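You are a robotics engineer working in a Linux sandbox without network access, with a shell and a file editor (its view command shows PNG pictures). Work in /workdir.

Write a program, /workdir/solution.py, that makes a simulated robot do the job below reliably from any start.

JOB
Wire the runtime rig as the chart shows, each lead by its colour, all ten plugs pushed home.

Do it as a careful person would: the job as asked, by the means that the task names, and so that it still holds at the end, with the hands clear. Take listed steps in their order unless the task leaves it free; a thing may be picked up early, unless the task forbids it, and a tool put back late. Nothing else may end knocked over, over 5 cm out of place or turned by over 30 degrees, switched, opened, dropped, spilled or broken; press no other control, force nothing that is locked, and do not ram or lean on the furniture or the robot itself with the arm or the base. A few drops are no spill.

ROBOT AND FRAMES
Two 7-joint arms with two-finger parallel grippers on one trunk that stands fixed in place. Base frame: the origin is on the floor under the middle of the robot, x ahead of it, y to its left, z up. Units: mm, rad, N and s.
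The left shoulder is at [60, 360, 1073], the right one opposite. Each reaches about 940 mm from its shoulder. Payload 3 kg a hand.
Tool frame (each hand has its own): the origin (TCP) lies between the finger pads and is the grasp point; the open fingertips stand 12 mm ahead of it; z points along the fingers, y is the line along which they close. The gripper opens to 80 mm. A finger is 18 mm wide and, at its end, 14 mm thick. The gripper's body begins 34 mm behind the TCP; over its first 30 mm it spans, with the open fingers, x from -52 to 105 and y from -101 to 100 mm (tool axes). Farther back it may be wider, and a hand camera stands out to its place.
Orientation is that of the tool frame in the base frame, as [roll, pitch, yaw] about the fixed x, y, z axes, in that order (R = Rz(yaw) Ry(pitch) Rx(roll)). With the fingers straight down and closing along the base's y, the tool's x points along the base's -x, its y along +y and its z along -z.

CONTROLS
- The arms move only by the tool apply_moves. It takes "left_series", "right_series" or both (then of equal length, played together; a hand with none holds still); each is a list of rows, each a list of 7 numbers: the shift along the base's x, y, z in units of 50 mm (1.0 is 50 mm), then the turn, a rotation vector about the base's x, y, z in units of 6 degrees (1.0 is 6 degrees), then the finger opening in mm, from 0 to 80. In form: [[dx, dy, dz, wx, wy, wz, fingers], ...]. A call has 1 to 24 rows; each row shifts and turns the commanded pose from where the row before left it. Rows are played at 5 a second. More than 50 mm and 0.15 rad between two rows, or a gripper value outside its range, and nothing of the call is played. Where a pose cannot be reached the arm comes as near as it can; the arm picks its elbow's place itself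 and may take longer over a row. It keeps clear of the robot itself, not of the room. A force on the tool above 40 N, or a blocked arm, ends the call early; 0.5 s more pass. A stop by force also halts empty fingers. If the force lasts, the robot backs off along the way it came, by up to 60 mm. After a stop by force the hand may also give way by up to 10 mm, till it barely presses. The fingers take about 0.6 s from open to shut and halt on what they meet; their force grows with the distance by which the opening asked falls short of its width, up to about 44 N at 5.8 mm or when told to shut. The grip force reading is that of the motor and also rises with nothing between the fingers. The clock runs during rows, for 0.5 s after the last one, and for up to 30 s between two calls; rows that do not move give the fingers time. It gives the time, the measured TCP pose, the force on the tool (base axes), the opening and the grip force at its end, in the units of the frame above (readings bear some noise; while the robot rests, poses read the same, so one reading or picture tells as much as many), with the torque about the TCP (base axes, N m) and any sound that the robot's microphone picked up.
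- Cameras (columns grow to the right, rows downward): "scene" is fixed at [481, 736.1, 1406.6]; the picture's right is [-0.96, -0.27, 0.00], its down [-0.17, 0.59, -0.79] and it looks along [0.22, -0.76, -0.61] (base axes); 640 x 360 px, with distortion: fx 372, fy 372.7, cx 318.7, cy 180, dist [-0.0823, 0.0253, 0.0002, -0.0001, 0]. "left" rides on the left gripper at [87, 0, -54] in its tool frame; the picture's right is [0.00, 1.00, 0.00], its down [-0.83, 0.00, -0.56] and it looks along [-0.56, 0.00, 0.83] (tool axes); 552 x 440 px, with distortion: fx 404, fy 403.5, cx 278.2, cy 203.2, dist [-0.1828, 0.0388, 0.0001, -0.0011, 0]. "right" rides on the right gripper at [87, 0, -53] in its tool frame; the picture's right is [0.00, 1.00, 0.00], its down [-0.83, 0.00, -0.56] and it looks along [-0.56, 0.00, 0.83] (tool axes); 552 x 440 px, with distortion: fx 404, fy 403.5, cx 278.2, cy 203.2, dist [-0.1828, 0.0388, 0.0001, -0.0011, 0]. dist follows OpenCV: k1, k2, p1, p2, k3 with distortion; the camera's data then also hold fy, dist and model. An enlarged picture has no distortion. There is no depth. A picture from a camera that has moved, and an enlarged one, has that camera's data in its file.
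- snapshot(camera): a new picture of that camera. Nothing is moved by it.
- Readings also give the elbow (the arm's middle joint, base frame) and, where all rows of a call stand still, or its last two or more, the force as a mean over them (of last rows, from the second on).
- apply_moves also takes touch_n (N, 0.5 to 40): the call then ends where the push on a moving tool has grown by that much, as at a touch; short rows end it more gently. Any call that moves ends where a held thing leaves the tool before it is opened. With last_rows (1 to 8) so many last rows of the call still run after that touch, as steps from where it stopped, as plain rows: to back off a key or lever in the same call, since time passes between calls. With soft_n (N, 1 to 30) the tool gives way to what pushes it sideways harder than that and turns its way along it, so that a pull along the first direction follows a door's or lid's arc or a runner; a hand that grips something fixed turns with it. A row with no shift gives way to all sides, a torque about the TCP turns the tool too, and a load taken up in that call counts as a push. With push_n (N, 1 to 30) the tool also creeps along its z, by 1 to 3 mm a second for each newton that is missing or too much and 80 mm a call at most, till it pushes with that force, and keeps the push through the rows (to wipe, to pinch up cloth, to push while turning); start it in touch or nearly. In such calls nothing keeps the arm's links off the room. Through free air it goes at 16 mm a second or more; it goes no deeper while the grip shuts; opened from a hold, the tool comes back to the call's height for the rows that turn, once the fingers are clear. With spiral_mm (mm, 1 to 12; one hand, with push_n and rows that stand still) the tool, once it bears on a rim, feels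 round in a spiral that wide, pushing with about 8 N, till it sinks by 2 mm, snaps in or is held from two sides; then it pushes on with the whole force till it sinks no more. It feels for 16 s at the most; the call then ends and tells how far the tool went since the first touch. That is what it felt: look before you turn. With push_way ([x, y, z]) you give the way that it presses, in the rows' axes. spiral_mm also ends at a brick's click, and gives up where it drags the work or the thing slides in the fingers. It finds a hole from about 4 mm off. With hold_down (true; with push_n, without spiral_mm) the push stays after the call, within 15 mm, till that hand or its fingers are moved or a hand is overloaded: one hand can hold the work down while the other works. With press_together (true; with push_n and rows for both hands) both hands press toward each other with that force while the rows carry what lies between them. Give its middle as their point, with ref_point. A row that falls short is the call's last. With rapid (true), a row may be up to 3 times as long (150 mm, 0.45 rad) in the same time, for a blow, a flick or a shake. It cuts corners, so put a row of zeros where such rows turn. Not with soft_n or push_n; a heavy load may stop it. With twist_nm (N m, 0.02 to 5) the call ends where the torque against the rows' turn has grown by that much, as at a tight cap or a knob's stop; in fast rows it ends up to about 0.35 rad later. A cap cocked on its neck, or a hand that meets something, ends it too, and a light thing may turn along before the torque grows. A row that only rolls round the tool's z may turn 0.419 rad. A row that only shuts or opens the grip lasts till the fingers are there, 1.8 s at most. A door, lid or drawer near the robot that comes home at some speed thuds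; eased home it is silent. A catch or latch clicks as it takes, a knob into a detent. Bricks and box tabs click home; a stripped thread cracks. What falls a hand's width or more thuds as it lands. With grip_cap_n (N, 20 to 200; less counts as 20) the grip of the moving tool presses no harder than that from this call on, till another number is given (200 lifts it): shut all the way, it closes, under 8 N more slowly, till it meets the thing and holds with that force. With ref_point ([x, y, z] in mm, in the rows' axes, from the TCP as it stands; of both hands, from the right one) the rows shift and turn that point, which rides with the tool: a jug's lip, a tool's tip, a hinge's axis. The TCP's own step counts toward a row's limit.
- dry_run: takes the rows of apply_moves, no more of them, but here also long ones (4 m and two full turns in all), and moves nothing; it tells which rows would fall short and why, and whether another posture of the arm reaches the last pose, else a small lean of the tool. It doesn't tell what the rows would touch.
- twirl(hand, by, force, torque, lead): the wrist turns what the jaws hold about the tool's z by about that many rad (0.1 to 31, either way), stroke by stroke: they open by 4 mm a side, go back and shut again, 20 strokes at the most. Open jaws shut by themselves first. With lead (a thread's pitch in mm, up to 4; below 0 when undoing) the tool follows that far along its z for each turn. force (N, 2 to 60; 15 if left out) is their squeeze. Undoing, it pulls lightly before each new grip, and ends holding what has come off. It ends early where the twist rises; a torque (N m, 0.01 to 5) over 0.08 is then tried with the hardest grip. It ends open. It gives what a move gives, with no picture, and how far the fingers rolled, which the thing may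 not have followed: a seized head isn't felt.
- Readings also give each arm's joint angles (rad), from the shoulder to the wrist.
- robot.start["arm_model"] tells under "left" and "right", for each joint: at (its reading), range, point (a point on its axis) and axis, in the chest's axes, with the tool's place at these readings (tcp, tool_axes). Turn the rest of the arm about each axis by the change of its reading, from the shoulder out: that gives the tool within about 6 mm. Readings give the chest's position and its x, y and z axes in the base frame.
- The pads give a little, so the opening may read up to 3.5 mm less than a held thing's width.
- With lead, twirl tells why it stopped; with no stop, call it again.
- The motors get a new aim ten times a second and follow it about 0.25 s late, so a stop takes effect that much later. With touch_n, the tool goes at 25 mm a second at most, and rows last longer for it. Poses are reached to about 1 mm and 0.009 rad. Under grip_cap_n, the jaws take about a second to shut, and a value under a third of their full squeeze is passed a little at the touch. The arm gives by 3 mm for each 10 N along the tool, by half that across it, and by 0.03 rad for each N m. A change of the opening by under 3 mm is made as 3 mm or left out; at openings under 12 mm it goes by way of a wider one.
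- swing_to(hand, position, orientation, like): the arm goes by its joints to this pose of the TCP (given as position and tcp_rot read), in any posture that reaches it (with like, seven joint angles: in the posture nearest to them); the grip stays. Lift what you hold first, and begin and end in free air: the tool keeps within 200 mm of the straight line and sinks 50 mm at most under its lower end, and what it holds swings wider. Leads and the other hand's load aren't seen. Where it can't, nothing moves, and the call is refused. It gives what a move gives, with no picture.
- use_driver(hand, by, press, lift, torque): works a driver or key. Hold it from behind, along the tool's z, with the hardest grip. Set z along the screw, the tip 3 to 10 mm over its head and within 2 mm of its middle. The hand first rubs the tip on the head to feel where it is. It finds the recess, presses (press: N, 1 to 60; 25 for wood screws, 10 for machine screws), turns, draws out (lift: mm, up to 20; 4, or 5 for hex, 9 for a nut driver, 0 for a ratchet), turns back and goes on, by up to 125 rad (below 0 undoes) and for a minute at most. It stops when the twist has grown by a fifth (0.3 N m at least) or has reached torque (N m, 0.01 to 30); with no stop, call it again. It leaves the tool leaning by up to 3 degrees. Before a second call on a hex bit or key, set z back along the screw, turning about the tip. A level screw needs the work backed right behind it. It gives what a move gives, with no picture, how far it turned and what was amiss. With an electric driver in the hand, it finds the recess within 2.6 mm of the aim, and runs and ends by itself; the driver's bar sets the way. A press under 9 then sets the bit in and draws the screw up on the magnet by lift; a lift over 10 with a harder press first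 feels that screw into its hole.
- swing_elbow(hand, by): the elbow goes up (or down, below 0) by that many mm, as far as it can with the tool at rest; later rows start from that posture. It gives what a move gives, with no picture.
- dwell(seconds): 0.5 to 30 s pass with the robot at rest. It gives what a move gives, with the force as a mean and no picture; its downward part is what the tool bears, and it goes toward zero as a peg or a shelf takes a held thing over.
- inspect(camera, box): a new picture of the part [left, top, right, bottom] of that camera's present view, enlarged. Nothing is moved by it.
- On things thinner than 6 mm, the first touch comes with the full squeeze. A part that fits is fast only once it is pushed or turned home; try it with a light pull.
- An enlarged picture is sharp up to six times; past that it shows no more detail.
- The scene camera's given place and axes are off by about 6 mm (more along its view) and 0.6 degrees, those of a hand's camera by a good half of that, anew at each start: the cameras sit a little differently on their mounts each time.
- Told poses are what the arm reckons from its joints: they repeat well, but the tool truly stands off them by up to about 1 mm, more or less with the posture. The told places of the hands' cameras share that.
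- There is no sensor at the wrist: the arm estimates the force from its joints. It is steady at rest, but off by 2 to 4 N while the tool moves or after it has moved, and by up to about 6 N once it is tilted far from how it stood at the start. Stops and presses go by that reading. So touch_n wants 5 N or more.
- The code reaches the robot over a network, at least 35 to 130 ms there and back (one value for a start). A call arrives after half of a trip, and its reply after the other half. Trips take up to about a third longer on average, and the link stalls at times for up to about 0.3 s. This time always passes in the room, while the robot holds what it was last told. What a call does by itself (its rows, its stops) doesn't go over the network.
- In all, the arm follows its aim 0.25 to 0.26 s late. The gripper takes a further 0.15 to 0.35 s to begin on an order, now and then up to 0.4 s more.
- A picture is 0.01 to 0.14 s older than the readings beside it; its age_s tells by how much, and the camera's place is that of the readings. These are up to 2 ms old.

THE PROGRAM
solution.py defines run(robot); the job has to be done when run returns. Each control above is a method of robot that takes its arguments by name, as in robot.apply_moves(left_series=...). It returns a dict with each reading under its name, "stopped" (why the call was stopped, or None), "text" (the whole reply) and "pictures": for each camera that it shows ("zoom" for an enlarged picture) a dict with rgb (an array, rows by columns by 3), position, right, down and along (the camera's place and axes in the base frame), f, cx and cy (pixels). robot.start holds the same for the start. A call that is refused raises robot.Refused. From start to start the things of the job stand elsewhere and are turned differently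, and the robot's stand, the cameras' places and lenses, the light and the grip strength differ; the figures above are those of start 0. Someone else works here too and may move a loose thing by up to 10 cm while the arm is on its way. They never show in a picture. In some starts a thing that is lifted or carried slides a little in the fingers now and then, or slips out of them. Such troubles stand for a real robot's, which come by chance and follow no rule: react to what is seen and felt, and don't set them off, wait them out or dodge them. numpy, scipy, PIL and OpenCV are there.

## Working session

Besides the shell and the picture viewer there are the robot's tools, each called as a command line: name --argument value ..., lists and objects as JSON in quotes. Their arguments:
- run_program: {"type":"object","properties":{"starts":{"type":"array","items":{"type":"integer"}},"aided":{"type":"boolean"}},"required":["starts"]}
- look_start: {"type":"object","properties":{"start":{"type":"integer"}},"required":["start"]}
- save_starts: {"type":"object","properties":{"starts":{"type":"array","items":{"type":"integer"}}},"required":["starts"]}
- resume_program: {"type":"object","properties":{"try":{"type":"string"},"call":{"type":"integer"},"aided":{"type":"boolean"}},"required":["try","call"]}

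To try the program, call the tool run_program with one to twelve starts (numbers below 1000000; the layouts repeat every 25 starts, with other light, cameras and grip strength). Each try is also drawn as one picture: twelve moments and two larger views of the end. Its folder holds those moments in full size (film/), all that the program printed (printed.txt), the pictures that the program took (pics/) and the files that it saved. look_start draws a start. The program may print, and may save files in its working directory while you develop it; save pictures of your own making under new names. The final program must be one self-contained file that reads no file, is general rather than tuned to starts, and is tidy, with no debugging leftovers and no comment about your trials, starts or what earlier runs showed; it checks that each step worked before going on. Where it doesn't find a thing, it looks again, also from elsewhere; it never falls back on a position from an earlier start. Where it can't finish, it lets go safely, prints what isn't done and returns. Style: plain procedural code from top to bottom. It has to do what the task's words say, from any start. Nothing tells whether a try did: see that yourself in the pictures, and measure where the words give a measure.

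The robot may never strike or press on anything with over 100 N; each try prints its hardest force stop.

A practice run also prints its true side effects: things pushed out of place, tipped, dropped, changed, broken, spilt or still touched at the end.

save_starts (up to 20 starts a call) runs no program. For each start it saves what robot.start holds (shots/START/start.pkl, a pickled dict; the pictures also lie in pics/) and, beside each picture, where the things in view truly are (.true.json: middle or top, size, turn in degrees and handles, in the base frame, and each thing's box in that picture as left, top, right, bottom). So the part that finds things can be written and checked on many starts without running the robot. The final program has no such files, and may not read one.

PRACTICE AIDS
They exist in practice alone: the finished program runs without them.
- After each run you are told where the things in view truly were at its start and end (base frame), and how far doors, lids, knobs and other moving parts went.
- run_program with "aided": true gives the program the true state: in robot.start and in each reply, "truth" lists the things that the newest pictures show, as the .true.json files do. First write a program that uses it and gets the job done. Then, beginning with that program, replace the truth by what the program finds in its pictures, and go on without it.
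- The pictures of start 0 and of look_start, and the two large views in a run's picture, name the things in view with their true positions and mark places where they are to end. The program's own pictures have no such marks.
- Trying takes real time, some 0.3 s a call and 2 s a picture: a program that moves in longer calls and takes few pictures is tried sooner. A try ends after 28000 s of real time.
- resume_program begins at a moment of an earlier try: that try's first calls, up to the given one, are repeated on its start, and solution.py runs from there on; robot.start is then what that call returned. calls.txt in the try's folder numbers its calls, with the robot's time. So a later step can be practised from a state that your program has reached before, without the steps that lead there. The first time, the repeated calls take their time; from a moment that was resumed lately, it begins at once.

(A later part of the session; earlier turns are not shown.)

```bash
cd /workdir && cat src/f_grip.py
```

```text
# ---------------------------------------------------------------- taking a plug
# A grip has a hand, the plug's pose, the fingers' tilt, how far behind the plug's shoulder the TCP lies
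# (back), the hand's turn against the plug (skew), the opening on the way down and a cost.
# A grip on the cable reckons with the pose that the plug would have if the cable ran straight.

def grip_height(tilt):
    """The TCP's height at which the fingertips just clear the bench."""
    return TABLE_Z + 1.2 + 12 * np.cos(tilt) + 9 * np.sin(tilt)


def half_turn(grip):
    """Pi for a grip with the hand the other way round, so that the pin points at its back; else 0."""
    return np.pi * (abs(grip["skew"]) > 2)


def grasp_pose(pose, grip):
    place = np.r_[pose[:2], grip_height(grip["tilt"]) + grip.get("rise", 0)] + heading(pose[2]) * (BODY / 2 - grip["back"])
    return place, grip_axes(pose[2] + grip["skew"], grip["tilt"])


def expected_shoulder(colour, grip):
    """Where the held plug's shoulder should lie from the TCP: ahead, to the left, up."""
    return np.array([grip["back"], 0, TABLE_Z + PLUGS[colour][0] + 0.2 - grip.get("height", grip_height(grip["tilt"]))])


def home_pose(point, yaw, grip, shoulder):
    """The tool's pose that puts the held plug's shoulder on a socket."""
    frame = turn(UP, yaw) @ turn([1, 0, 0], grip["roll"])
    return point - frame @ shoulder, grip_axes(yaw, grip["tilt"], grip["roll"])


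def hand_gap(cell, pos, rot, opening, rises=(0,)):
    points = pos + hand_points(opening) @ rot.T
    return clearance(cell, np.vstack([points + UP * rise for rise in rises]))


def covered_area(plug, points, colours=WIRING):
    """How many of these points, a square millimetre each, show leads of these colours, the plug itself apart."""
    bench = plug["bench"]
    local = (points - np.r_[plug["pose"][:2], 0]) @ turn(UP, plug["pose"][2])
    _, pin_radius, pin = PLUGS[plug["colour"]]
    inside = np.maximum(plug_outline(plug["colour"], local[..., 0], local[..., 1]),
                        np.minimum(pin_radius - abs(local[..., 1]), BODY / 2 + pin - abs(local[..., 0])))
    tail = 0.35 * np.maximum(-local[..., 0] - BODY / 2 - 6, 0)
    area = np.zeros(points.shape[:-1])
    for colour in colours:
        margin = 3.0 if colour in ("black", "white") else 1.5 if colour == plug["colour"] else -np.inf
        own = inside + tail * (colour == plug["colour"]) > -margin
        area += map_values(bench, bench["leads"][colour], points) * ~own
    return area


def clutter(plug, grip):
    """The area of other things where the fingertips come down and, counting more, between them."""
    reach, half = 5 if grip["tilt"] > 0.2 else 10, grip["opening"] / 2
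    along, across = np.arange(-reach, reach + 1.0), np.arange(-half - 15, half + 15.5)
    place = np.r_[grasp_pose(plug["pose"], grip)[0][:2], plug["pose"][2] + grip["skew"]]
    area = covered_area(plug, plug_grid(place, along + 2 * (grip["tilt"] > 0.2), across))
    return float(area.sum(axis=1) @ np.where(abs(across) < half, 1.6, 1.0))


def overhang(cell, plug, grip, across):
    """The area of plugged leads under the fingers' whole length, for each of these places across them."""
    place = np.r_[grasp_pose(plug["pose"], grip)[0][:2], plug["pose"][2] + grip["skew"]]
    along = np.arange(-10 - 25 * np.tan(grip["tilt"]), 10)
    return covered_area(plug, plug_grid(place, along, across), set(cell["plugged"].values())).sum(axis=1)


def overhung(cell, plug, grip):
    """Whether a plugged lead may hang where the open fingers would catch it."""
    return overhang(cell, plug, grip, np.arange(-grip["opening"] / 2 - 2, grip["opening"] / 2 + 2)).sum() > 20


def leans_back(cell, yaw, tilt):
    """Whether a hand turned and tilted like this has its wrist on the robot's side of the instruments."""
    return tilt == 0 or abs(wrap(yaw - rig_yaw(cell))) < 1.6


def grasp_options(cell, plug, tilt, back, skews):
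    """The ways to take a plug with this tilt and at this place along it, with their costs."""
    options = []
    for skew in np.radians(skews):
        if not leans_back(cell, plug["pose"][2] + skew, tilt):
            continue
        slant = abs(np.arctan(np.tan(skew)))
        width = 2 * PLUGS[plug["colour"]][0]
        least = (width + 18 * np.sin(slant)) / np.cos(slant) + 6.5
        for more in (0, 6, 15):
            grip = dict(pose=plug["pose"], tilt=tilt, back=back, skew=skew, opening=least + more,
                        thickness=(width - 3 if back < BODY else 0.5, width + 0.5))
            pos, rot = grasp_pose(plug["pose"], grip)
            gap = hand_gap(cell, pos, rot, grip["opening"], (0, 20))
            if gap > 4 and not (back > BODY + BOOT and overhung(cell, plug, grip)):
                cost = 8 * slant + 0.05 * abs(more - 6) + 0.4 * max(0, 12 - gap) + 0.08 * clutter(plug, grip)
                options.append(dict(grip, cost=cost + 5 * misses_at(cell, pos, 9)))
    return options


def with_hands(options, hands, y):
    """The options for each of these hands, the cheapest first; the far hand costs more."""
    far = {"left": max(0, -y) / 40, "right": max(0, y) / 40}
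    return sorted((dict(option, hand=hand, cost=option["cost"] + far[hand]) for option in options for hand in hands),
                  key=lambda option: option["cost"])


def reachable(cell, hand, pos, rot, second):
    return posture(cell, hand, pos, rot) is not None and posture(cell, hand, pos + second, rot) is not None


def best_roll(cell, colour, socket, tilt, back):
    """The hand's roll about the plug that keeps it off its neighbours at a socket: (cost, roll)."""
    point, yaw = socket_place(cell, socket), cell["boxes"][socket[0]][2]
    fits = []
    for roll in np.radians((0, 7, -7, 14, -14)):
        grip = dict(tilt=tilt, back=back, roll=roll)
        gap = hand_gap(cell, *home_pose(point, yaw, grip, expected_shoulder(colour, grip)), 20)
        fits.append((6 * abs(roll) + max(0, 5 - gap) + 99 * (gap < 1.5), roll))
    return min(fits)


def plan_grip(cell, plug, socket, hands=HANDS):
    """The best grip that both takes the plug from the bench and fits at the socket, or None."""
    point, yaw = socket_place(cell, socket), cell["boxes"][socket[0]][2]
    options = []
    for tilt, back in [(t, b) for t in np.radians((44, 38, 32)) for b in (23, 26, 20)]:
        cost, roll = best_roll(cell, plug["colour"], socket, tilt, back)
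        cost += 8 * (TILT - tilt) + 0.15 * abs(back - 23)
        if cost < 50:
            options += [dict(grip, roll=roll, cost=grip["cost"] + cost)
                        for grip in grasp_options(cell, plug, tilt, back, (0, 10, -10, 20, -20, 32, -32))]
    refused = set()
    for grip in with_hands(options, hands, (point[1] + plug["pose"][1]) / 2):
        hand, key = grip["hand"], (grip["hand"], grip["tilt"], grip["skew"])
        if key not in refused and key[:2] not in refused:
            home = home_pose(point, yaw, grip, expected_shoulder(plug["colour"], grip))
            if not reachable(cell, hand, *home, UP * 25 - heading(yaw) * 55):
                refused.add(key[:2])
            elif reachable(cell, hand, *grasp_pose(plug["pose"], grip), UP * 60):
                return grip
            refused.add(key)
    return None


def in_lane(cell, pose, sockets):
    """Whether a plug lies where the plug and the cable in one of these sockets hang over it."""
    for socket in sockets:
        grasp = np.r_[pose[:2], SOCKET_Z] - heading(pose[2]) * 8
        depth, aside, _ = (socket_place(cell, socket) - grasp) @ turn(UP, cell["boxes"][socket[0]][2])
        if depth < LANE[0] and abs(aside) < LANE[1]:
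            return True
    return False


def depth_of(cell, place):
    """How far a place lies in front of the nearest instrument."""
    pose = min(cell["boxes"].values(), key=lambda box: abs(box[1] - place[1]))
    return (pose[:2] - place[:2]) @ heading(pose[2])[:2]


def rest_cost(cell, plug, pose):
    """How ill a place suits a plug that is to be taken from there again."""
    foreign = [socket for colour, pair in WIRING.items() for socket in pair
               if colour != plug["colour"] or socket in cell["plugged"]]
    grid = plug_grid(pose, np.arange(-25.0, 30), np.arange(-28.0, 29))
    area = covered_area(plug, grid).sum() + 0.2 * map_values(plug["bench"], plug["bench"]["doubt"], grid).sum()
    return 0.01 * area + 2 * sum(in_lane(cell, pose + (0, off, 0), foreign) for off in (-6, 0, 6))


def cable_allows(cell, colour, pos, spare=0.0):
    """Whether a lead reaches from its plugged end, if any, to pos with some length to spare."""
    anchors = [socket_place(cell, socket) - heading(rig_yaw(cell)) * (BODY + BOOT)
               for socket in WIRING[colour] if socket in cell["plugged"]]
    return all(np.linalg.norm(pos - anchor) + spare < CABLE_REACH for anchor in anchors)


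def free_spots(cell, plug, socket):
    """Places on the way to its socket to lay a plug down, the freest first: (cost, x, y)."""
    yaw, point = rig_yaw(cell), socket_place(cell, socket)
    spots = []
    for depth, aside in [(d, a) for d in (70, 90, 110, 135) for a in range(-200, 201, 8)]:
        place = point + turn(UP, yaw) @ (-depth, aside, 0)
        way = np.linalg.norm(place[:2] - plug["pose"][:2])
        if way > 12 and cable_allows(cell, plug["colour"], place, 20) \
                and cell["boxes"]["logger"][1] - 110 < place[1] < cell["boxes"]["supply"][1] + 95:
            cost = rest_cost(cell, plug, np.r_[place[:2], yaw]) + 0.008 * abs(aside) + 0.025 * way + (depth > LANE[0])
            spots.append((cost, *place[:2]))
    return sorted(spots)


def plan_shift(cell, plug, spots, hands=HANDS):
    """A grip that only takes a plug to a free spot and turns it toward the instruments, or None."""
    skews = [skew + flip for skew in (0, 20, -20, 40, -40) for flip in (0, 180)]
    options = [dict(grip, cost=grip["cost"] + 0.08 * abs(back - 15) + 0.5 * half_turn(grip))
               for back in (15, 4, 26, 36) for tilt in np.radians((44, 22, 0))
               for grip in grasp_options(cell, plug, tilt, back, skews)]
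    aims = sorted((cost + 5 * abs(off), x, y, rig_yaw(cell) + off) for cost, x, y in spots
                  for off in np.radians((0, 30, -30, 60, -60, 90, -90)))[:400]
    best, tested = None, set()
    for grip in with_hands(options, hands, plug["pose"][1]):
        hand, key = grip["hand"], (grip["hand"], grip["tilt"], grip["skew"])
        if key in tested or not aims or (best is not None and grip["cost"] + aims[0][0] > best["cost"]):
            continue
        tested.add(key)
        if not reachable(cell, hand, *grasp_pose(plug["pose"], grip), UP * 60):
            continue
        for cost, *aim in [aim for aim in aims if leans_back(cell, aim[3] + half_turn(grip), grip["tilt"])][:20]:
            if best is not None and grip["cost"] + cost >= best["cost"]:
                break
            pos, rot = grasp_pose(np.array(aim), dict(grip, skew=half_turn(grip)))
            if hand_gap(cell, pos, rot, OPENING, (0, 20)) > 6 and reachable(cell, hand, pos, rot, UP * 60):
                best = dict(grip, cost=grip["cost"] + cost, aim=(pos, rot), spots=spots)
    return best


def tug_options(cell, plug):
    """Grips on the cable behind a plug, each with a pull that draws the plug along the cable's course."""
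    course, options = cable_course(plug), []
    others = set(cell["plugged"].values()) - {plug["colour"]}
    for count in range(4, len(course) + 1, 3):
        place, back = course[count - 1], BODY + BOOT + 5 * count
        straight = dict(plug, pose=place + heading(place[2]) * (back - BODY / 2))
        grips = [grip for tilt in np.radians((44, 22, 0))
                 for grip in grasp_options(cell, straight, tilt, back, (0, 20, -20, 40, -40, 180, 160, 200))]
        grips = sorted(grips, key=lambda grip: grip["cost"] + 3 * grip["tilt"])[:12]
        for yaw, length in [(place[2] + bend, length) for bend in (0, 0.5, -0.5) for length in (45, 70, 100)]:
            path = course[:count] + [np.r_[place[:2], yaw] - heading(yaw) * step for step in range(5, length, 5)]
            end, pull = path[(length - 30) // 5], -heading(yaw) * length
            depth, askew = depth_of(cell, end), abs(wrap(end[2] - rig_yaw(cell)))
            swept = covered_area(plug, plug_grid(np.r_[place[:2], yaw], np.arange(-length - 15.0, 0), np.arange(-16.0, 17)), others)
            cost = 2 + 0.02 * (back + length) + 0.15 * max(0, 80 - depth, depth - 170) + 4 * max(0, askew - 0.5) \
                + rest_cost(cell, plug, end) + 0.02 * swept.sum()
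            if cable_allows(cell, plug["colour"], np.r_[place[:2], TABLE_Z] + pull, 5 * count):
                options += [dict(grip, pull=pull, cost=grip["cost"] + 3 * grip["tilt"] + cost) for grip in grips]
    return options


def rake_options(cell, plug):
    """Places behind a plug that lies crosswise near an instrument, from which shut fingers can rake it out."""
    options = []
    for yaw, tilt in [(rig_yaw(cell) + turned, tilt) for turned in (0, 0.3, -0.3) for tilt in np.radians((44, 33, 22))]:
        crosswise = abs(np.sin(plug["pose"][2] - yaw))
        if crosswise < 0.6 or depth_of(cell, plug["pose"]) > 110:
            continue
        for back, rise, ahead in ((36, 0, 12), (26, 0, 15), (15, 0, 15), (50, 0, 10), (26, 6, 7), (15, 6, 7), (22, 8, 2)):
            place = plug["pose"] + heading(plug["pose"][2]) * (BODY / 2 - back)
            pose = np.r_[(place + heading(yaw) * (ahead + 14 * np.sqrt(1 - crosswise ** 2)) / crosswise)[:2], yaw]
            grip = dict(pose=pose, tilt=tilt, back=BODY / 2, skew=0.0, rise=rise, opening=0.0, thickness=(-1, 1))
            pos, rot = grasp_pose(pose, grip)
            if hand_gap(cell, pos, rot, 0, (0, 20, 40)) > 2.5:
                area = covered_area(plug, plug_grid(pose, np.arange(-8.0, 13), np.arange(-16.0, 17))).sum()
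                cost = 7 + 0.08 * (area + abs(back - 30)) + 0.3 * rise + 3 * (abs(yaw - rig_yaw(cell)) + TILT - tilt)
                options.append(dict(grip, pull=-heading(yaw) * 65, cost=cost + 5 * misses_at(cell, pos, 5)))
    return options


def plan_drag(cell, plug):
    """A grip that tugs or rakes a plug along the bench to a better place, or None."""
    refused = set()
    for grip in with_hands(tug_options(cell, plug) + rake_options(cell, plug), HANDS, plug["pose"][1]):
        key = (grip["hand"], grip["tilt"], round(grip["pose"][2] + grip["skew"], 1))
        pos, rot = grasp_pose(grip["pose"], grip)
        if key not in refused and hand_gap(cell, pos + grip["pull"], rot, 20, (0, 20)) > 4:
            if reachable(cell, grip["hand"], pos, rot, grip["pull"] + UP * 50):
                return grip
            refused.add(key)
    return None


def holds(cell, grip):
    """Whether the fingers stand as far apart as the part of the plug that they were to take is thick."""
    least, most = grip["thickness"]
    return least < cell["now"][grip["hand"] + "_gripper_width"] < most


def let_go(cell, hand):
    """Open the fingers and draw them back and up."""
    opening = max(cell["now"][hand + "_gripper_width"] + 9, 20)
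    set_fingers(cell, hand, opening)
    pos, rot = cell["aim"][hand]
    glide(cell, hand, pos + UP * 35 - rot[:, 2] * 25, rot, opening)


def look_closely(cell, plug, grip):
    """Bring the hand over a plug and find the plug again from there; None if it is not there."""
    hand = grip["hand"]
    pos, rot = grasp_pose(plug["pose"], grip)
    if not make_room(cell, hand):
        return None
    wide = [opening for opening in (76, 56, 40) if hand_gap(cell, pos + UP * HOVER, rot, opening) > 6]
    set_fingers(cell, hand, max(wide + [grip["opening"]]))
    if not travel(cell, hand, pos + UP * HOVER, rot):
        return None
    view = look(cell, hand)
    bench = bench_map(cell, view)
    found = find_plugs(bench, plug["colour"])
    keep("close", view=view, colour=plug["colour"], cell=cell)  #D
    log("close", show(found), "true", true_plugs(plug["colour"]))  #D
    for other in found:
        if np.linalg.norm(other["pose"][:2] - plug["pose"][:2]) < 10 and abs(wrap(other["pose"][2] - plug["pose"][2])) < 0.3:
            return dict(other, bench=bench)
    return None


def side_step(cell, plug, grip):
    """The shift from a plug at which shut fingers come down clear of cables, or None."""
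    pos, rot = grasp_pose(plug["pose"], grip)
    left, across = heading(plug["pose"][2] + grip["skew"] + np.pi / 2), np.arange(-75.0, 76)
    areas = overhang(cell, plug, grip, across)
    steps = [(areas[abs(across - 1.15 * step) < 19].sum() + 0.3 * abs(step), step) for step in range(-44, 45, 4)
             if hand_gap(cell, pos + left * step + UP * 13, rot, 0, (0, 20, 40)) > 3]
    log("SWEEP", sorted(steps)[:3])  #D
    return left * min(steps)[1] if steps else None


def close_on(cell, plug, grip):
    """Lower the fingers round a plug, sweeping off any cable above it, and shut them; tells whether they got down."""
    hand, opening = grip["hand"], grip["opening"]
    pos, rot = grasp_pose(plug["pose"], grip)
    here, axes = tool_pose(cell, hand)
    if np.linalg.norm(pos + UP * HOVER - here) > 25 or Rotation.from_matrix(rot @ axes.T).magnitude() > 0.1:
        set_fingers(cell, hand, opening)
        if not make_room(cell, hand) or not travel(cell, hand, pos + UP * HOVER, rot):
            return False
    aside = side_step(cell, plug, grip) if overhung(cell, plug, grip) else None
    if aside is None:
        glide(cell, hand, pos + UP * (HOVER - 5), rot, opening, rest=3)
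        near = glide(cell, hand, pos + UP * 16, rot, opening, stride=12)
    else:
        glide(cell, hand, pos + aside + UP * (HOVER - 5), rot, 2, rest=4)
        near = glide(cell, hand, pos + aside + UP * 13, rot, 2, stride=5, touch_n=14) \
            and glide(cell, hand, pos + UP * 13, rot, 2, stride=5, touch_n=14)
        set_fingers(cell, hand, opening)
        keep("swept", view=look(cell, hand))  #D
    if not near:
        log("not near", tool_pose(cell, hand)[0] - pos, cell["now"][hand + "_force"], cell["now"]["stopped"])  #D
        return False
    glide(cell, hand, pos, rot, opening, stride=5, touch_n=14)
    log("down", tool_pose(cell, hand)[0] - pos, cell["now"][hand + "_force"], bool(cell["now"]["stopped"]))  #D
    if tool_pose(cell, hand)[0][2] > pos[2] + 4.5:
        return False
    glide(cell, hand, pos, rot, opening)
    set_fingers(cell, hand, 0)
    grip["height"] = tool_pose(cell, hand)[0][2]
    log("shut", cell["now"][hand + "_gripper_width"], cell["now"][hand + "_force"], round(grip["height"] - pos[2], 1))  #D
    return True


def lift(cell, hand, height):
    pos, rot = cell["aim"][hand]
    return glide(cell, hand, np.r_[pos[:2], height], rot, 0, stride=15)


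def held_axes(rot, grip):
    """A held plug's axes: along its pin, to its left and up."""
    return rot @ grip_axes(0, grip["tilt"]).T @ turn(UP, half_turn(grip))


def snagged(view, colour, grip):
    """Whether another lead's cable lies across the held plug's body or pin."""
    pos, rot = view["tool"]
    frame, step = held_axes(rot, grip), 0.5
    shoulder = pos + frame @ (expected_shoulder(colour, grip) + UP * 2)
    along, across = np.arange(4 - BODY, PLUGS[colour][2], step), np.arange(-4.5, 4.6, step)
    patch, seen = sample(view, plane_grid(shoulder, frame[:, 0], frame[:, 1], along, across))
    around = sample(view, plane_grid(shoulder, frame[:, 0], frame[:, 1], np.arange(0.0, 20), np.arange(-22.0, 23)))[0]
    tint = np.log((patch + 2) / (np.median(around, axis=(0, 1)) + 2))
    hue = cv2.GaussianBlur(tint - tint.mean(-1, keepdims=True), (0, 0), 1.0)
    gaps = {name: np.linalg.norm(hue - np.subtract(TINTS[name], np.mean(TINTS[name])).round(1), axis=-1) for name in WIRING}
    foreign = seen & (along < -4) & (np.min(list(gaps.values()), axis=0) < gaps[colour] - 0.2)
    area = step ** 2 * cv2.morphologyEx(foreign.astype(np.uint8), cv2.MORPH_OPEN, np.ones((4, 4))).sum()
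    shares, spans = tint_shares(tint), []
    for other in set(WIRING) - {colour}:
        mask = cv2.morphologyEx((seen & (along > -6) & (shares[other] > 0.5)).astype(np.uint8), cv2.MORPH_OPEN, np.ones((3, 3)))
        spans += list(cv2.connectedComponentsWithStats(mask)[2][1:, cv2.CC_STAT_HEIGHT])
    log("foreign", area, spans)  #D
    return area > 10 or len(across) in spans


def covered_length(plug, grip):
    """How far a gripped plug has to be drawn back to come out from under the cables that cross it."""
    place = np.r_[grasp_pose(plug["pose"], grip)[0][:2], plug["pose"][2] + grip["skew"] - half_turn(grip)]
    along = np.arange(8.0, grip["back"] + PLUGS[plug["colour"]][2] + 6)
    areas = covered_area(plug, plug_grid(place, along, np.arange(-9.0, 10))).sum(axis=0)
    return float(np.sum(np.cumsum(areas) > 10))


def draw_back(cell, grip, length):
    """Slide the held plug backward along the bench."""
    pos, rot = cell["aim"][grip["hand"]]
    goal = pos - held_axes(rot, grip)[:, 0] * (length + 6) + UP
    if length > 0 and hand_gap(cell, goal, rot, 20) > 3:
        log("DRAW", length)  #D
        glide(cell, grip["hand"], goal, rot, 0, stride=5, touch_n=10)


def take(cell, plug, grip, height):
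    """Grip a plug and raise it; where that fails or snags a cable, leave it lying."""
    hand = grip["hand"]
    if not close_on(cell, plug, grip) or not holds(cell, grip):
        let_go(cell, hand)
        return False
    draw_back(cell, grip, covered_length(plug, grip))
    lifted = lift(cell, hand, height) and holds(cell, grip)
    keep("lifted", view=look(cell, hand), colour=plug["colour"], grip=grip)  #D
    if lifted and not snagged(look(cell, hand), plug["colour"], grip):
        return True
    lay_down(cell, grip, 20 * lifted)
    return False


def held_points(grip):
    """Points along a held plug, in the tool frame."""
    return np.array([(grip["back"] + ahead, 0, -14) for ahead in range(-18, 15, 8)]) @ held_axes(np.eye(3), grip).T


def lay_down(cell, grip, retreat=0):
    """Lower the held plug to the bench, draw it back by retreat and let it go."""
    hand = grip["hand"]
    pos, rot = cell["aim"][hand]
    low = np.r_[pos[:2], grip_height(grip["tilt"]) + 1.5]
    if cell["now"][hand + "_gripper_width"] > 0.5:
        if pos[2] > low[2] + 20:
            glide(cell, hand, low + UP * 16, rot, 0, stride=12)
        glide(cell, hand, low, rot, 0, stride=5, touch_n=8)
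        draw_back(cell, grip, retreat)
    let_go(cell, hand)
```

```bash
cd /workdir && cat src/g_insert.py src/h_main.py
```

```text
# ---------------------------------------------------------------- plugging in

def edge(profile, places, low, high):
    """Where between low and high a line of colours changes most."""
    smooth = cv2.GaussianBlur(profile[None], (0, 0), 1.0)[0]
    change = np.linalg.norm(np.gradient(smooth, axis=0), axis=1) * ((places > low) & (places < high))
    return np.interp(peak(change[None])[1], np.arange(len(places)), places)


def measure_shoulder(cell, view, colour, grip):
    """Where the held plug's shoulder lies from the TCP: at the height of the grasp, and by its apparent width."""
    radius, pin_radius, _ = PLUGS[colour]
    pos, rot = view["tool"]
    frame = rot @ grip_axes(0, grip["tilt"]).T
    base = pos + frame[:, 2] * expected_shoulder(colour, grip)[2]
    zoom = look(cell, grip["hand"], (view, corners(base, frame, (8, 42), (-16, 16), (0,))))
    along, across = np.arange(10, 38, 0.05), np.arange(-10, 10, 0.05)
    patch = sample(zoom, plane_grid(base, frame[:, 1], frame[:, 0], across, along))[0]
    strips = (abs(across) > pin_radius + 0.9) & (abs(across) < radius - 0.9)
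    ahead = edge(patch[:, strips].mean(axis=1), along, 12, 36)
    profile = patch[(along > max(ahead - 6, 16.5)) & (along < max(ahead - 0.8, 17))].mean(axis=0)
    right, left = edge(profile, across, -radius - 2, -radius + 1.5), edge(profile, across, radius - 1.5, radius + 2)
    apparent = base + frame[:, 0] * ahead + frame[:, 1] * (left + right) / 2
    scaled = zoom["origin"] + (apparent - zoom["origin"]) * 2.003 * radius / (left - right)
    log("shoulder", (apparent - pos) @ frame, (scaled - pos) @ frame, "true", [np.r_[(np.r_[p[:3]] + heading(np.radians(p[3])) * (21 - PLUGS[colour][2] / 2) - pos) @ frame, p[3] - np.degrees(np.arctan2(frame[1, 0], frame[0, 0])), p[4] - 90] for p in true_plugs(colour, True) if np.linalg.norm(p[:3] - pos) < 35])  #D
    keep("hand", view=zoom, colour=colour, grip=grip)  #D
    return (apparent - pos) @ frame, (scaled - pos) @ frame


def push_home(cell, hand, mouth, way, deepest, search):
    """Push in short steps until the plug snaps in; gives that, and how far past the socket's mouth the hand got."""
    idle, aside, force = np.array(cell["now"][hand + "_force"]), np.zeros(3), 0.0
    for _ in range(45):
        pos, rot = cell["aim"][hand]
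        glide(cell, hand, pos + way * (2.0 if force < 22 else 1.4) + 0.15 * (aside - aside.clip(-4, 4)), rot, 0)
        depth = (tool_pose(cell, hand)[0] - mouth) @ way
        load = cell["now"][hand + "_force"] - idle
        force = -load @ way
        aside = load + force * way
        log(f"   push {depth:.1f} F {force:.1f}", load, tool_pose(cell, hand)[0] - mouth, "snap" in cell["now"]["text"], bool(cell["now"]["stopped"]))  #D
        on_rim = search and force > (7 if depth < -1.2 else 12) and depth < 0.8
        if on_rim:
            cell["now"] = cell["robot"].apply_moves(**{hand + "_series": [[0] * 7] * 2}, push_n=10, spiral_mm=6,
                                                    push_way=list(way))
            cell["aim"][hand] = tool_pose(cell, hand)
            search, aside, depth = False, np.zeros(3), (tool_pose(cell, hand)[0] - mouth) @ way
            log("   spiral", tool_pose(cell, hand)[0] - mouth, str(cell["now"]["stopped"])[30:110])  #D
        stuck = depth < 1.5 if on_rim else cell["now"]["stopped"] or force > 34
        if "snap" in cell["now"]["text"] or stuck or depth > deepest:
            break
    return "snap" in cell["now"]["text"], depth


def rear_end(cell, view, socket):
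    """The middle of the rear end of a plug's body at its socket, or None if the picture shows no plug there."""
    colour, yaw, step = cell["plugged"][socket], cell["boxes"][socket[0]][2], 0.25
    point, frame = socket_place(cell, socket), turn(UP, yaw)
    along, across = np.arange(-60, -2, step), np.arange(-15, 15, step)
    patch = sample(view, plane_grid(point, frame[:, 0], frame[:, 1], along, across))[0]
    inside = plug_outline(colour, *np.meshgrid(np.arange(-26, -5, step), np.arange(-9, 9, step)))
    template = np.exp(np.clip(inside + 0.5, 0, 1)[..., None] * TINTS[colour]).astype(np.float32)
    row, column, score = peak(likeness(patch, template))
    aside, rough = row * step - 6, along[int(column)] + 11
    flanks = abs(abs(across - aside) - PLUGS[colour][0] + 1.1) < 0.6
    ahead = edge(patch[flanks].mean(axis=0), along, rough - 4, rough + 9)
    log("seated", socket, round(score, 2), round(-BODY - ahead, 1), round(aside, 1))  #D
    return point + frame @ (ahead, aside, 0) if score > SEATED_LIKENESS else None


def press_home(cell, socket, hand):
    """Take a plug that sticks in its socket by the boot, and push its body home from behind."""
    yaw, point = cell["boxes"][socket[0]][2], socket_place(cell, socket)
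    way, rot = heading(yaw), grip_axes(yaw)
    log("PRESS", socket)  #D
    set_fingers(cell, hand, 50)
    if not make_room(cell, hand) or not travel(cell, hand, point - way * 50 + UP * 50, rot):
        return
    view = look(cell, hand)
    keep("press", view=view, cell=cell, socket=socket)  #D
    rear = rear_end(cell, view, socket)
    if rear is None:
        return
    pos = rear - way * 18 + UP * 2.4
    glide(cell, hand, pos + UP * 40, rot, 20, rest=3)
    if glide(cell, hand, pos, rot, 20, stride=5, touch_n=12):
        set_fingers(cell, hand, 0)
        log("boot", cell["now"][hand + "_gripper_width"], cell["now"][hand + "_force"])  #D
        if not push_home(cell, hand, pos, way, 30, search=False)[0]:
            glide(cell, hand, tool_pose(cell, hand)[0], rot, 0)
    let_go(cell, hand)


def insert(cell, colour, socket, grip):
    """Carry the held plug to its socket and push it in; gives "home", "stuck" (part way), "snagged" or None."""
    hand, pin = grip["hand"], PLUGS[colour][2]
    name, label = socket
    shoulder = expected_shoulder(colour, grip)
    for attempt in range(3):
        yaw = cell["boxes"][name][2]
        home, rot = home_pose(socket_place(cell, socket), yaw, grip, shoulder)
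        before = home - heading(yaw) * (pin + STAND_OFF)
        if attempt == 0 and not travel(cell, hand, np.r_[before[:2], CARRY_Z], rot, held_points(grip)):
            return None
        if not glide(cell, hand, before, rot, 0, stride=15) or not holds(cell, grip):
            log("LOST", cell["now"][hand + "_gripper_width"], cell["now"]["stopped"])  #D
            return None
        view = look(cell, hand)
        keep("socket", view=view, socket=socket, cell=cell, grip=grip, colour=colour)  #D
        if snagged(view, colour, grip):
            log("SNAGGED")  #D
            return "snagged"
        shoulder = measure_shoulder(cell, view, colour, grip)[attempt % 2]
        point = follow_box(cell, view, name).get(label)
        log("socket", socket, point, cell["boxes"][name] * [1, 1, 57.3], true_box(name), "force", cell["now"][hand + "_force"])  #D
        if point is None or shoulder[0] < 17.5:
            return None
        way = heading(cell["boxes"][name][2])
        home, rot = home_pose(point, cell["boxes"][name][2], grip, shoulder)
        mouth = home - way * pin
        glide(cell, hand, mouth - way * 5, rot, 0, stride=12)
        glide(cell, hand, 2 * (mouth - way * 5) - tool_pose(cell, hand)[0], rot, 0)
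        snapped, depth = push_home(cell, hand, mouth, way, pin + min(shoulder[0] - 17, 6), search=True)
        if snapped or depth > 3:
            return "home" if snapped else "stuck"
        log("NO ENTRY")  #D
        glide(cell, hand, tool_pose(cell, hand)[0] - way * (depth + 10), rot, 0, stride=8)
    return None


def review(cell, name):
    """Look at an instrument's plugs and see to those that are not home; tells whether all of them were."""
    y, way = cell["boxes"][name][1], heading(cell["boxes"][name][2])
    view = overview(cell, nearer_hand(y), y, nearer=100)
    if view is None:
        return False
    keep("final", view=view, cell=cell, name=name)  #D
    rears = {socket: rear_end(cell, view, socket) for socket in cell["plugged"] if socket[0] == name}
    missing = [socket for socket, rear in rears.items() if rear is None]
    loose = [socket for socket, rear in rears.items()
             if rear is not None and (socket_place(cell, socket) - rear) @ way > BODY + 2.8]
    view = overview(cell, nearer_hand(y), y) if missing else None
    if view is not None:
        log("MISSING", missing)  #D
        if len(missing) == len(rears):
            cell["boxes"].update(find_faces(view, [name]))
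        for socket in missing:
            if find_socket(view, cell["boxes"][name], *socket, 9) is not None:
                del cell["plugged"][socket]
    for socket in loose:
        press_home(cell, socket, nearer_hand(socket_place(cell, socket)[1]))
    return not missing and not loose


# ---------------------------------------------------------------- the job

def nearest_socket(cell, plug):
    return min(open_sockets(cell, plug["colour"]), key=lambda socket: abs(socket_place(cell, socket)[1] - plug["pose"][1]))


def pairings(cell, colour, plugs):
    """Which plug goes to which socket, with a cost for how much that disturbs the lead's other end if done first."""
    sockets = open_sockets(cell, colour)
    if len(plugs) == 1:
        return [(0.0, plugs[0], nearest_socket(cell, plugs[0]))]
    ahead = sum(heading(plug["pose"][2]) for plug in plugs) + 0.5 * heading(rig_yaw(cell))
    across = np.array([-ahead[1], ahead[0]]) / np.linalg.norm(ahead)
    left, right = sorted(plugs, key=lambda plug: -plug["pose"][:2] @ across)
    spreads = ((socket_place(cell, sockets[0])[:2] - right["pose"][:2]) @ across,
               (left["pose"][:2] - socket_place(cell, sockets[1])[:2]) @ across)
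    costs = [max(spread - 80, 3 * (80 - spread)) for spread in spreads]
    first, second = [(left, sockets[0]), (right, sockets[1])][::1 if costs[0] < costs[1] else -1]
    return [(0.0, *first), (min(1 + abs(costs[0] - costs[1]) / 30, 12), *second)]


def note_miss(cell, grip):
    log("MISS")  #D
    cell["misses"].append(grasp_pose(grip["pose"], grip)[0][:2])


def plan_move(cell, plug, socket):
    """The cheapest grip that brings a plug to a better place, or None."""
    shift = plan_shift(cell, plug, free_spots(cell, plug, socket))
    drag = plan_drag(cell, plug) if shift is None or shift["cost"] > 5 else None
    return min(filter(None, (shift, drag)), key=lambda grip: grip["cost"], default=None)


def drag_plug(cell, plug, grip):
    """Tug or rake a plug along the bench."""
    hand = grip["hand"]
    log("DRAG", plug["colour"], show([plug]), show(grip))  #D
    if close_on(cell, dict(plug, pose=grip["pose"]), grip) and holds(cell, grip):
        pos, rot = cell["aim"][hand]
        glide(cell, hand, pos + grip["pull"] + UP * (0.5 + 0.2 * grip["opening"]), rot, 0, stride=5, touch_n=10)
        log("dragged", tool_pose(cell, hand)[0] - pos, bool(cell["now"]["stopped"]))  #D
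        keep("dragged", view=look(cell, hand))  #D
    let_go(cell, hand)
    note_miss(cell, grip)


def shift_plug(cell, plug, grip):
    """Carry a plug to a free spot."""
    log("SHIFT", plug["colour"], show([plug]), show(grip))  #D
    hand, plug = grip["hand"], look_closely(cell, plug, grip)
    closer = plug and plan_shift(cell, plug, grip["spots"], [hand])
    log("replan", show(closer))  #D
    if not closer or not take(cell, plug, closer, closer["aim"][0][2] + 45):
        note_miss(cell, closer or grip)
        return
    pos, rot = closer["aim"]
    if not travel(cell, hand, pos + UP * 45, rot, held_points(closer)):
        note_miss(cell, closer)
    lay_down(cell, closer)


def plug_in(cell, plug, socket, grip):
    """Take a plug and push it home."""
    hand, colour, plug = grip["hand"], plug["colour"], look_closely(cell, plug, grip)
    closer = plug and plan_grip(cell, plug, socket, [hand])
    log("replan", show(closer))  #D
    if not closer or not take(cell, plug, closer, CARRY_Z):
        note_miss(cell, closer or grip)
        return
    raised = cell["aim"][hand]
    outcome = insert(cell, colour, socket, closer)
    if outcome == "snagged":
        travel(cell, hand, *raised, held_points(closer))
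    if outcome in (None, "snagged"):
        lay_down(cell, closer, 20 if outcome else 0)
        note_miss(cell, closer)
        return
    let_go(cell, hand)
    log("left", cell["now"][hand + "_force"])  #D
    cell["plugged"][socket] = colour
    if outcome == "stuck":
        press_home(cell, socket, hand)
    log("PLUGGED", colour, socket, cell["now"]["time"])  #D


def move_plug(cell, plug, grip):
    if "pull" in grip:
        drag_plug(cell, plug, grip)
    else:
        shift_plug(cell, plug, grip)


def clear_lanes(cell, colour):
    """Move other leads' plugs away from where this lead will hang over them."""
    sockets = open_sockets(cell, colour)
    y = np.mean([socket_place(cell, socket)[1] for socket in sockets])
    for _ in range(3):
        view = overview(cell, nearer_hand(y), y, nearer=40)
        if view is None:
            return
        bench = bench_map(cell, view)
        keep("lanes", view=view, colour=colour, cell=cell)  #D
        others = [other for other in WIRING if other != colour and open_sockets(cell, other) and bench[other].sum() > 200]
        plugs = [dict(plug, bench=bench) for other in others for plug in find_plugs(bench, other)[:2]
                 if plug["likeness"] > CLEAR_LIKENESS and in_lane(cell, plug["pose"], sockets)]
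        plug = min(plugs, key=lambda found: misses_at(cell, found["pose"], 16), default=None)
        grip = plug and plan_move(cell, plug, nearest_socket(cell, plug))
        if grip is None:
            return
        move_plug(cell, plug, grip)


def work_on(cell, colour):
    """Do the next thing that a lead needs: plug one end in, or first lay it out for that. Tells whether there was any."""
    checkpoint(cell)  #D
    plugs = seek(cell, colour)
    least, choice = np.inf, None
    for cost, plug, socket in pairings(cell, colour, plugs) if plugs else ():
        grip = plan_grip(cell, plug, socket) if cost < least else None
        log("plan", colour, socket, round(cost, 1), show([plug]), show(grip))  #D
        if grip and cost + grip["cost"] < least:
            least, choice = cost + grip["cost"], (plug, socket, grip)
        grip = plan_move(cell, plug, socket) if cost + SHIFT_COST < least else None
        if grip and cost + SHIFT_COST + grip["cost"] < least:
            least, choice = cost + SHIFT_COST + grip["cost"], (plug, None, grip)
    if choice is None:
        return False
    plug, socket, grip = choice
    cell["last_seen"][colour] = np.mean([other["pose"][1] for other in plugs if other is not plug] or [plug["pose"][1]])
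    if socket is None:
        move_plug(cell, plug, grip)
    else:
        plug_in(cell, plug, socket, grip)
    return True


def run(robot):
    cell = new_cell(robot)
    cell = restore(cell)  #D
    if not cell["boxes"] and not survey(cell):
        print("Nothing is wired: the instruments were not found.")
        return
    steady_boxes(cell)
    for _ in range(3):
        for colour in ("red", "black", "yellow", "white", "green"):
            if open_sockets(cell, colour):
                checkpoint(cell)  #D
                clear_lanes(cell, colour)
            for _ in range(8):
                if not open_sockets(cell, colour) or not work_on(cell, colour):
                    break
        checkpoint(cell)  #D
        unsure = [name for name in reversed(BOXES) if not review(cell, name)]
        if not unsure and len(cell["plugged"]) == 2 * len(WIRING):
            break
    for hand in HANDS:
        park(cell, hand)
    for colour in WIRING:
        for name, label in open_sockets(cell, colour):
            print(f"Not done: the {colour} lead is not plugged into {label} on the {name}.")
    for name in unsure:
        print(f"Not sure: a plug on the {name} did not look fully home.")
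```

```bash
cd /workdir && cat rg.sh km.py && grep -n "STOP\|travel\|not near" runs/018_start19/log.txt | cut -c1-260; echo; grep -n "STOP\|travel\|not near" runs/018_start21/log.txt | cut -c1-260; ls runs/018_start19 | head -20; cat runs/018_start19/printed.txt | head
```

```text
#!/bin/bash
# rg.sh RUN FROM TO [width]: log lines of these calls
awk -v a=$2 -v b=$3 '{n=substr($1,2)+0} n>=a && n<=b' runs/$1/log.txt | grep -v checkpoint | sed -E "s/'thickness': \([^)]*\), //; s/'//g; s/False//g" | cut -c1-${4:-150}
# km.py RUN COLS SCALE call[:tag] ... -> montage of kept views in tmp/a.png
import sys; from dev import *
run,cols,scale=sys.argv[1],int(sys.argv[2]),float(sys.argv[3]); ims=[]
K=pickle.load(open(f'/workdir/runs/{run}/kept.pkl','rb'))
for a in sys.argv[4:]:
    c,_,tag=a.partition(':')
    for k in K:
        if (c=='' or abs(k['call']-int(c))<=(1 if tag else 0)) and (not tag or k['tag']==tag):
            im=cv2.resize(cv2.imdecode(k['view']['rgb'],1),(int(552*scale),int(440*scale)),interpolation=cv2.INTER_AREA)
            cv2.putText(im,f"{k['call']} {k['tag']}",(4,14),0,.5,(255,255,0),1); ims.append(im)
while len(ims)%cols: ims.append(ims[0]*0)
save('/workdir/tmp/a.png',np.vstack([np.hstack(ims[i:i+cols]) for i in range(0,len(ims),cols)]))
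221:[311] !! STOP apply_moves stopped in row 3 (right hand): the arm was blocked; the commanded pose is now the measured one
222:[311] not near [-1.1 1.4 23.3] [0.6, -0.2, -1.3] stopped in row 3 (right hand): the arm was blocked; the commanded pose is now the measured one
229:[320] !! STOP apply_moves stopped in row 3 (right hand): the arm was blocked (forearm on something outside); the commanded pose is now the measure
230:[320] not near [-6.2 4.7 15.1] [-0.7, 0.4, -2.1] stopped in row 3 (right hand): the arm was blocked (forearm on something outside); the commanded pose is now the measured one
238:[331] !! STOP apply_moves stopped in row 3 (right hand): the arm was blocked (forearm on something outside); the commanded pose is now the measure
239:[331] not near [-0.7 2.9 27.6] [0.2, 2.0, 2.3] stopped in row 3 (right hand): the arm was blocked (forearm on something outside); the commanded pose is now the measured one
252:[352] !! STOP swing_to stopped (right hand): the arm was blocked (forearm on something outside); the commanded pose is now the measured one
253:[352] travel failed right [ 588.9 -130.2 830. ] [577.4 -99.5 821.1] stopped (right hand): the arm was blocked (forearm on something outside); the commanded pose is now the measured one
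255:[353] !! STOP apply_moves stopped in row 4 (right hand): the arm was blocked; the commanded pose is now the measured one
256:[356] !! STOP apply_moves stopped in row 2 (right hand): the arm was blocked (forearm on something outside); the commanded pose is now the measure
293:[406] travel refused left [ 511.7 -246.8 808.2] it found no way there; nothing moved
331:[454] !! STOP apply_moves stopped in row 2 (right hand): the arm was blocked (forearm on something outside); the commanded pose is now the measure
332:[458] !! STOP apply_moves stopped in row 2 (right hand): the arm was blocked; the commanded pose is now the measured one

244:[339] !! STOP apply_moves stopped in row 2 (right hand): the arm was blocked; the commanded pose is now the measured one
254:[350] !! STOP apply_moves stopped in row 2 (right hand): the arm was blocked; the commanded pose is now the measured one
calls.txt
cells.pkl
film
film.png
kept.pkl
log.txt
pics
printed.txt
solution.py
```

```bash
cd /workdir && ./rg.sh 018_start19 295 360 230
```

```text
[295]   push -1.5 F -1.6 [ 1.6 0.4 -0.6] [-1.5 -0.2 0.3]  
[296]   push 0.6 F -0.3 [ 0.3 0.8 -2.3] [ 0.6 -0.  0.1]  
[297]   push 2.5 F 1.2 [-1.2 0. -1.7] [ 2.5 -0.  0.7]  
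[298]   push 4.6 F 1.8 [-1.8 1.1 -1.5] [ 4.6 -0.3 0.6]  
[299]   push 5.7 F 2.9 [-2.9 -0.3 -0.6] [ 5.7 -0.2 0.5]  
[300]   push 6.4 F 5.1 [-5.1 -0.2 -1. ] [ 6.4 -0.3 0.6]  
[301]   push 8.1 F 6.8 [-6.8 0.3 -0.1] [ 8.1 -0.3 0.8]  
[302]   push 10.2 F 8.4 [-8.4 0.3 -1. ] [10.2 -0.1 0.6] True 
[304] left [0.5, 0.0, 1.6]
[304] PLUGGED white (logger, CH 2) 469.7
[306] seek white -92 [[575.1, -111.1, 67.8, 68.8]] true [[577, -110, 746, 68, 0], [676, -310, 782, 0, -1]]
[306] plan white (sphere, TEMP) 0.0 [[575.1, -111.1, 67.8, 68.8]] {tilt: 0.77, back: 23.0, skew: 0.0, opening: 23.5, cost: 0.02, roll: 0.0, hand: right}
[309] close [[575.0, -112.2, 67.8, 82.1]] true [[577, -110, 746, 68, 0], [676, -310, 782, 0, -1]]
[309] replan {tilt: 0.77, back: 23.0, skew: 0.0, opening: 23.5, cost: 0.11, roll: 0.0, hand: right}
[311] !! STOP apply_moves stopped in row 3 (right hand): the arm was blocked; the commanded pose is now the measured one
[311] not near [-1.1 1.4 23.3] [0.6, -0.2, -1.3] stopped in row 3 (right hand): the arm was blocked; the commanded pose is now the measured one
[313] MISS
[315] seek white -111 [[575.6, -111.4, 67.6, 63.4]] true [[577, -110, 746, 68, 0], [676, -310, 782, 0, -1]]
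[315] plan white (sphere, TEMP) 0.0 [[575.6, -111.4, 67.6, 63.4]] {tilt: 0.77, back: 23.0, skew: 0.0, opening: 23.5, cost: 5.02, roll: 0.0, hand: right}
[318] close [[575.1, -112.9, 68.0, 82.0]] true [[577, -110, 746, 68, 0], [676, -310, 782, 0, -1]]
[318] replan {tilt: 0.77, back: 23.0, skew: 0.0, opening: 23.5, cost: 5.15, roll: 0.0, hand: right}
[320] !! STOP apply_moves stopped in row 3 (right hand): the arm was blocked (forearm on something outside); the commanded pose is now the measure
[320] not near [-6.2 4.7 15.1] [-0.7, 0.4, -2.1] stopped in row 3 (right hand): the arm was blocked (forearm on something outside); the commanded pose is now the measured one
[322] MISS
[324] seek white -111 [[575.4, -111.5, 67.7, 59.5]] true [[577, -110, 746, 68, 0], [676, -310, 782, 0, -1]]
[326] seek white -21 [[574.9, -112.5, 67.8, 64.0]] true [[577, -110, 746, 68, 0], [676, -310, 782, 0, -1]]
[326] plan white (sphere, TEMP) 0.0 [[574.9, -112.5, 67.8, 64.0]] {tilt: 0.77, back: 23.0, skew: 0.0, opening: 23.5, cost: 10.02, roll: 0.0, hand: right}
[329] close [[574.7, -112.2, 67.8, 82.1]] true [[577, -110, 746, 68, 0], [676, -310, 782, 0, -1]]
[329] replan {tilt: 0.77, back: 23.0, skew: 0.0, opening: 23.5, cost: 10.11, roll: 0.0, hand: right}
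[331] !! STOP apply_moves stopped in row 3 (right hand): the arm was blocked (forearm on something outside); the commanded pose is now the measure
[331] not near [-0.7 2.9 27.6] [0.2, 2.0, 2.3] stopped in row 3 (right hand): the arm was blocked (forearm on something outside); the commanded pose is now the measured one
[333] MISS
[335] seek white -113 [[575.4, -111.4, 67.8, 55.5]] true [[577, -110, 746, 68, 0], [676, -310, 782, 0, -1]]
[337] seek white -23 [[575.0, -112.2, 68.0, 60.0]] true [[577, -110, 746, 68, 0], [676, -310, 782, 0, -1]]
[339] seek white -203 [[575.3, -110.5, 68.4, 64.1]] true [[577, -110, 746, 68, 0], [676, -310, 782, 0, -1]]
[339] plan white (sphere, TEMP) 0.0 [[575.3, -110.5, 68.4, 64.1]] {tilt: 0.77, back: 23.0, skew: 0.0, opening: 23.5, cost: 15.01, roll: 0.0, hand: right}
[339] SHIFT white [[575.3, -110.5, 68.4, 64.1]] {tilt: 0.77, back: 15.0, skew: 0.0, opening: 23.5, cost: 0.83, hand: right, aim: [578.0, -130.0, 756.0]}
[342] close [[575.1, -112.9, 67.7, 83.4]] true [[577, -110, 746, 68, 0], [676, -310, 782, 0, -1]]
[342] replan {tilt: 0.77, back: 4.0, skew: 0.0, opening: 23.5, cost: 1.81, hand: right, aim: [589.0, -130.0, 756.0]}
[345] down [-0.1 0.3 0.4] [-1.2, 1.1, 0.2] 
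[347] shut 10.0 [-1.5, 1.1, -0.1] 0.4
[350] foreign 0.0 [np.int32(5)]
[352] !! STOP swing_to stopped (right hand): the arm was blocked (forearm on something outside); the commanded pose is now the measured one
[352] travel failed right [ 588.9 -130.2 830. ] [577.4 -99.5 821.1] stopped (right hand): the arm was blocked (forearm on something outside); the commanded pose is now the measured one
[352] MISS
[353] !! STOP apply_moves stopped in row 4 (right hand): the arm was blocked; the commanded pose is now the measured one
[356] !! STOP apply_moves stopped in row 2 (right hand): the arm was blocked (forearm on something outside); the commanded pose is now the measure
[358] seek white -110 [[579.4, -126.0, 66.8, 58.6]] true [[581, -125, 746, 68, 0], [676, -310, 782, 0, 0]]
[360] seek white -20 [[578.4, -127.2, 67.0, 60.8]] true [[581, -125, 746, 68, 0], [676, -310, 782, 0, 0]]
```

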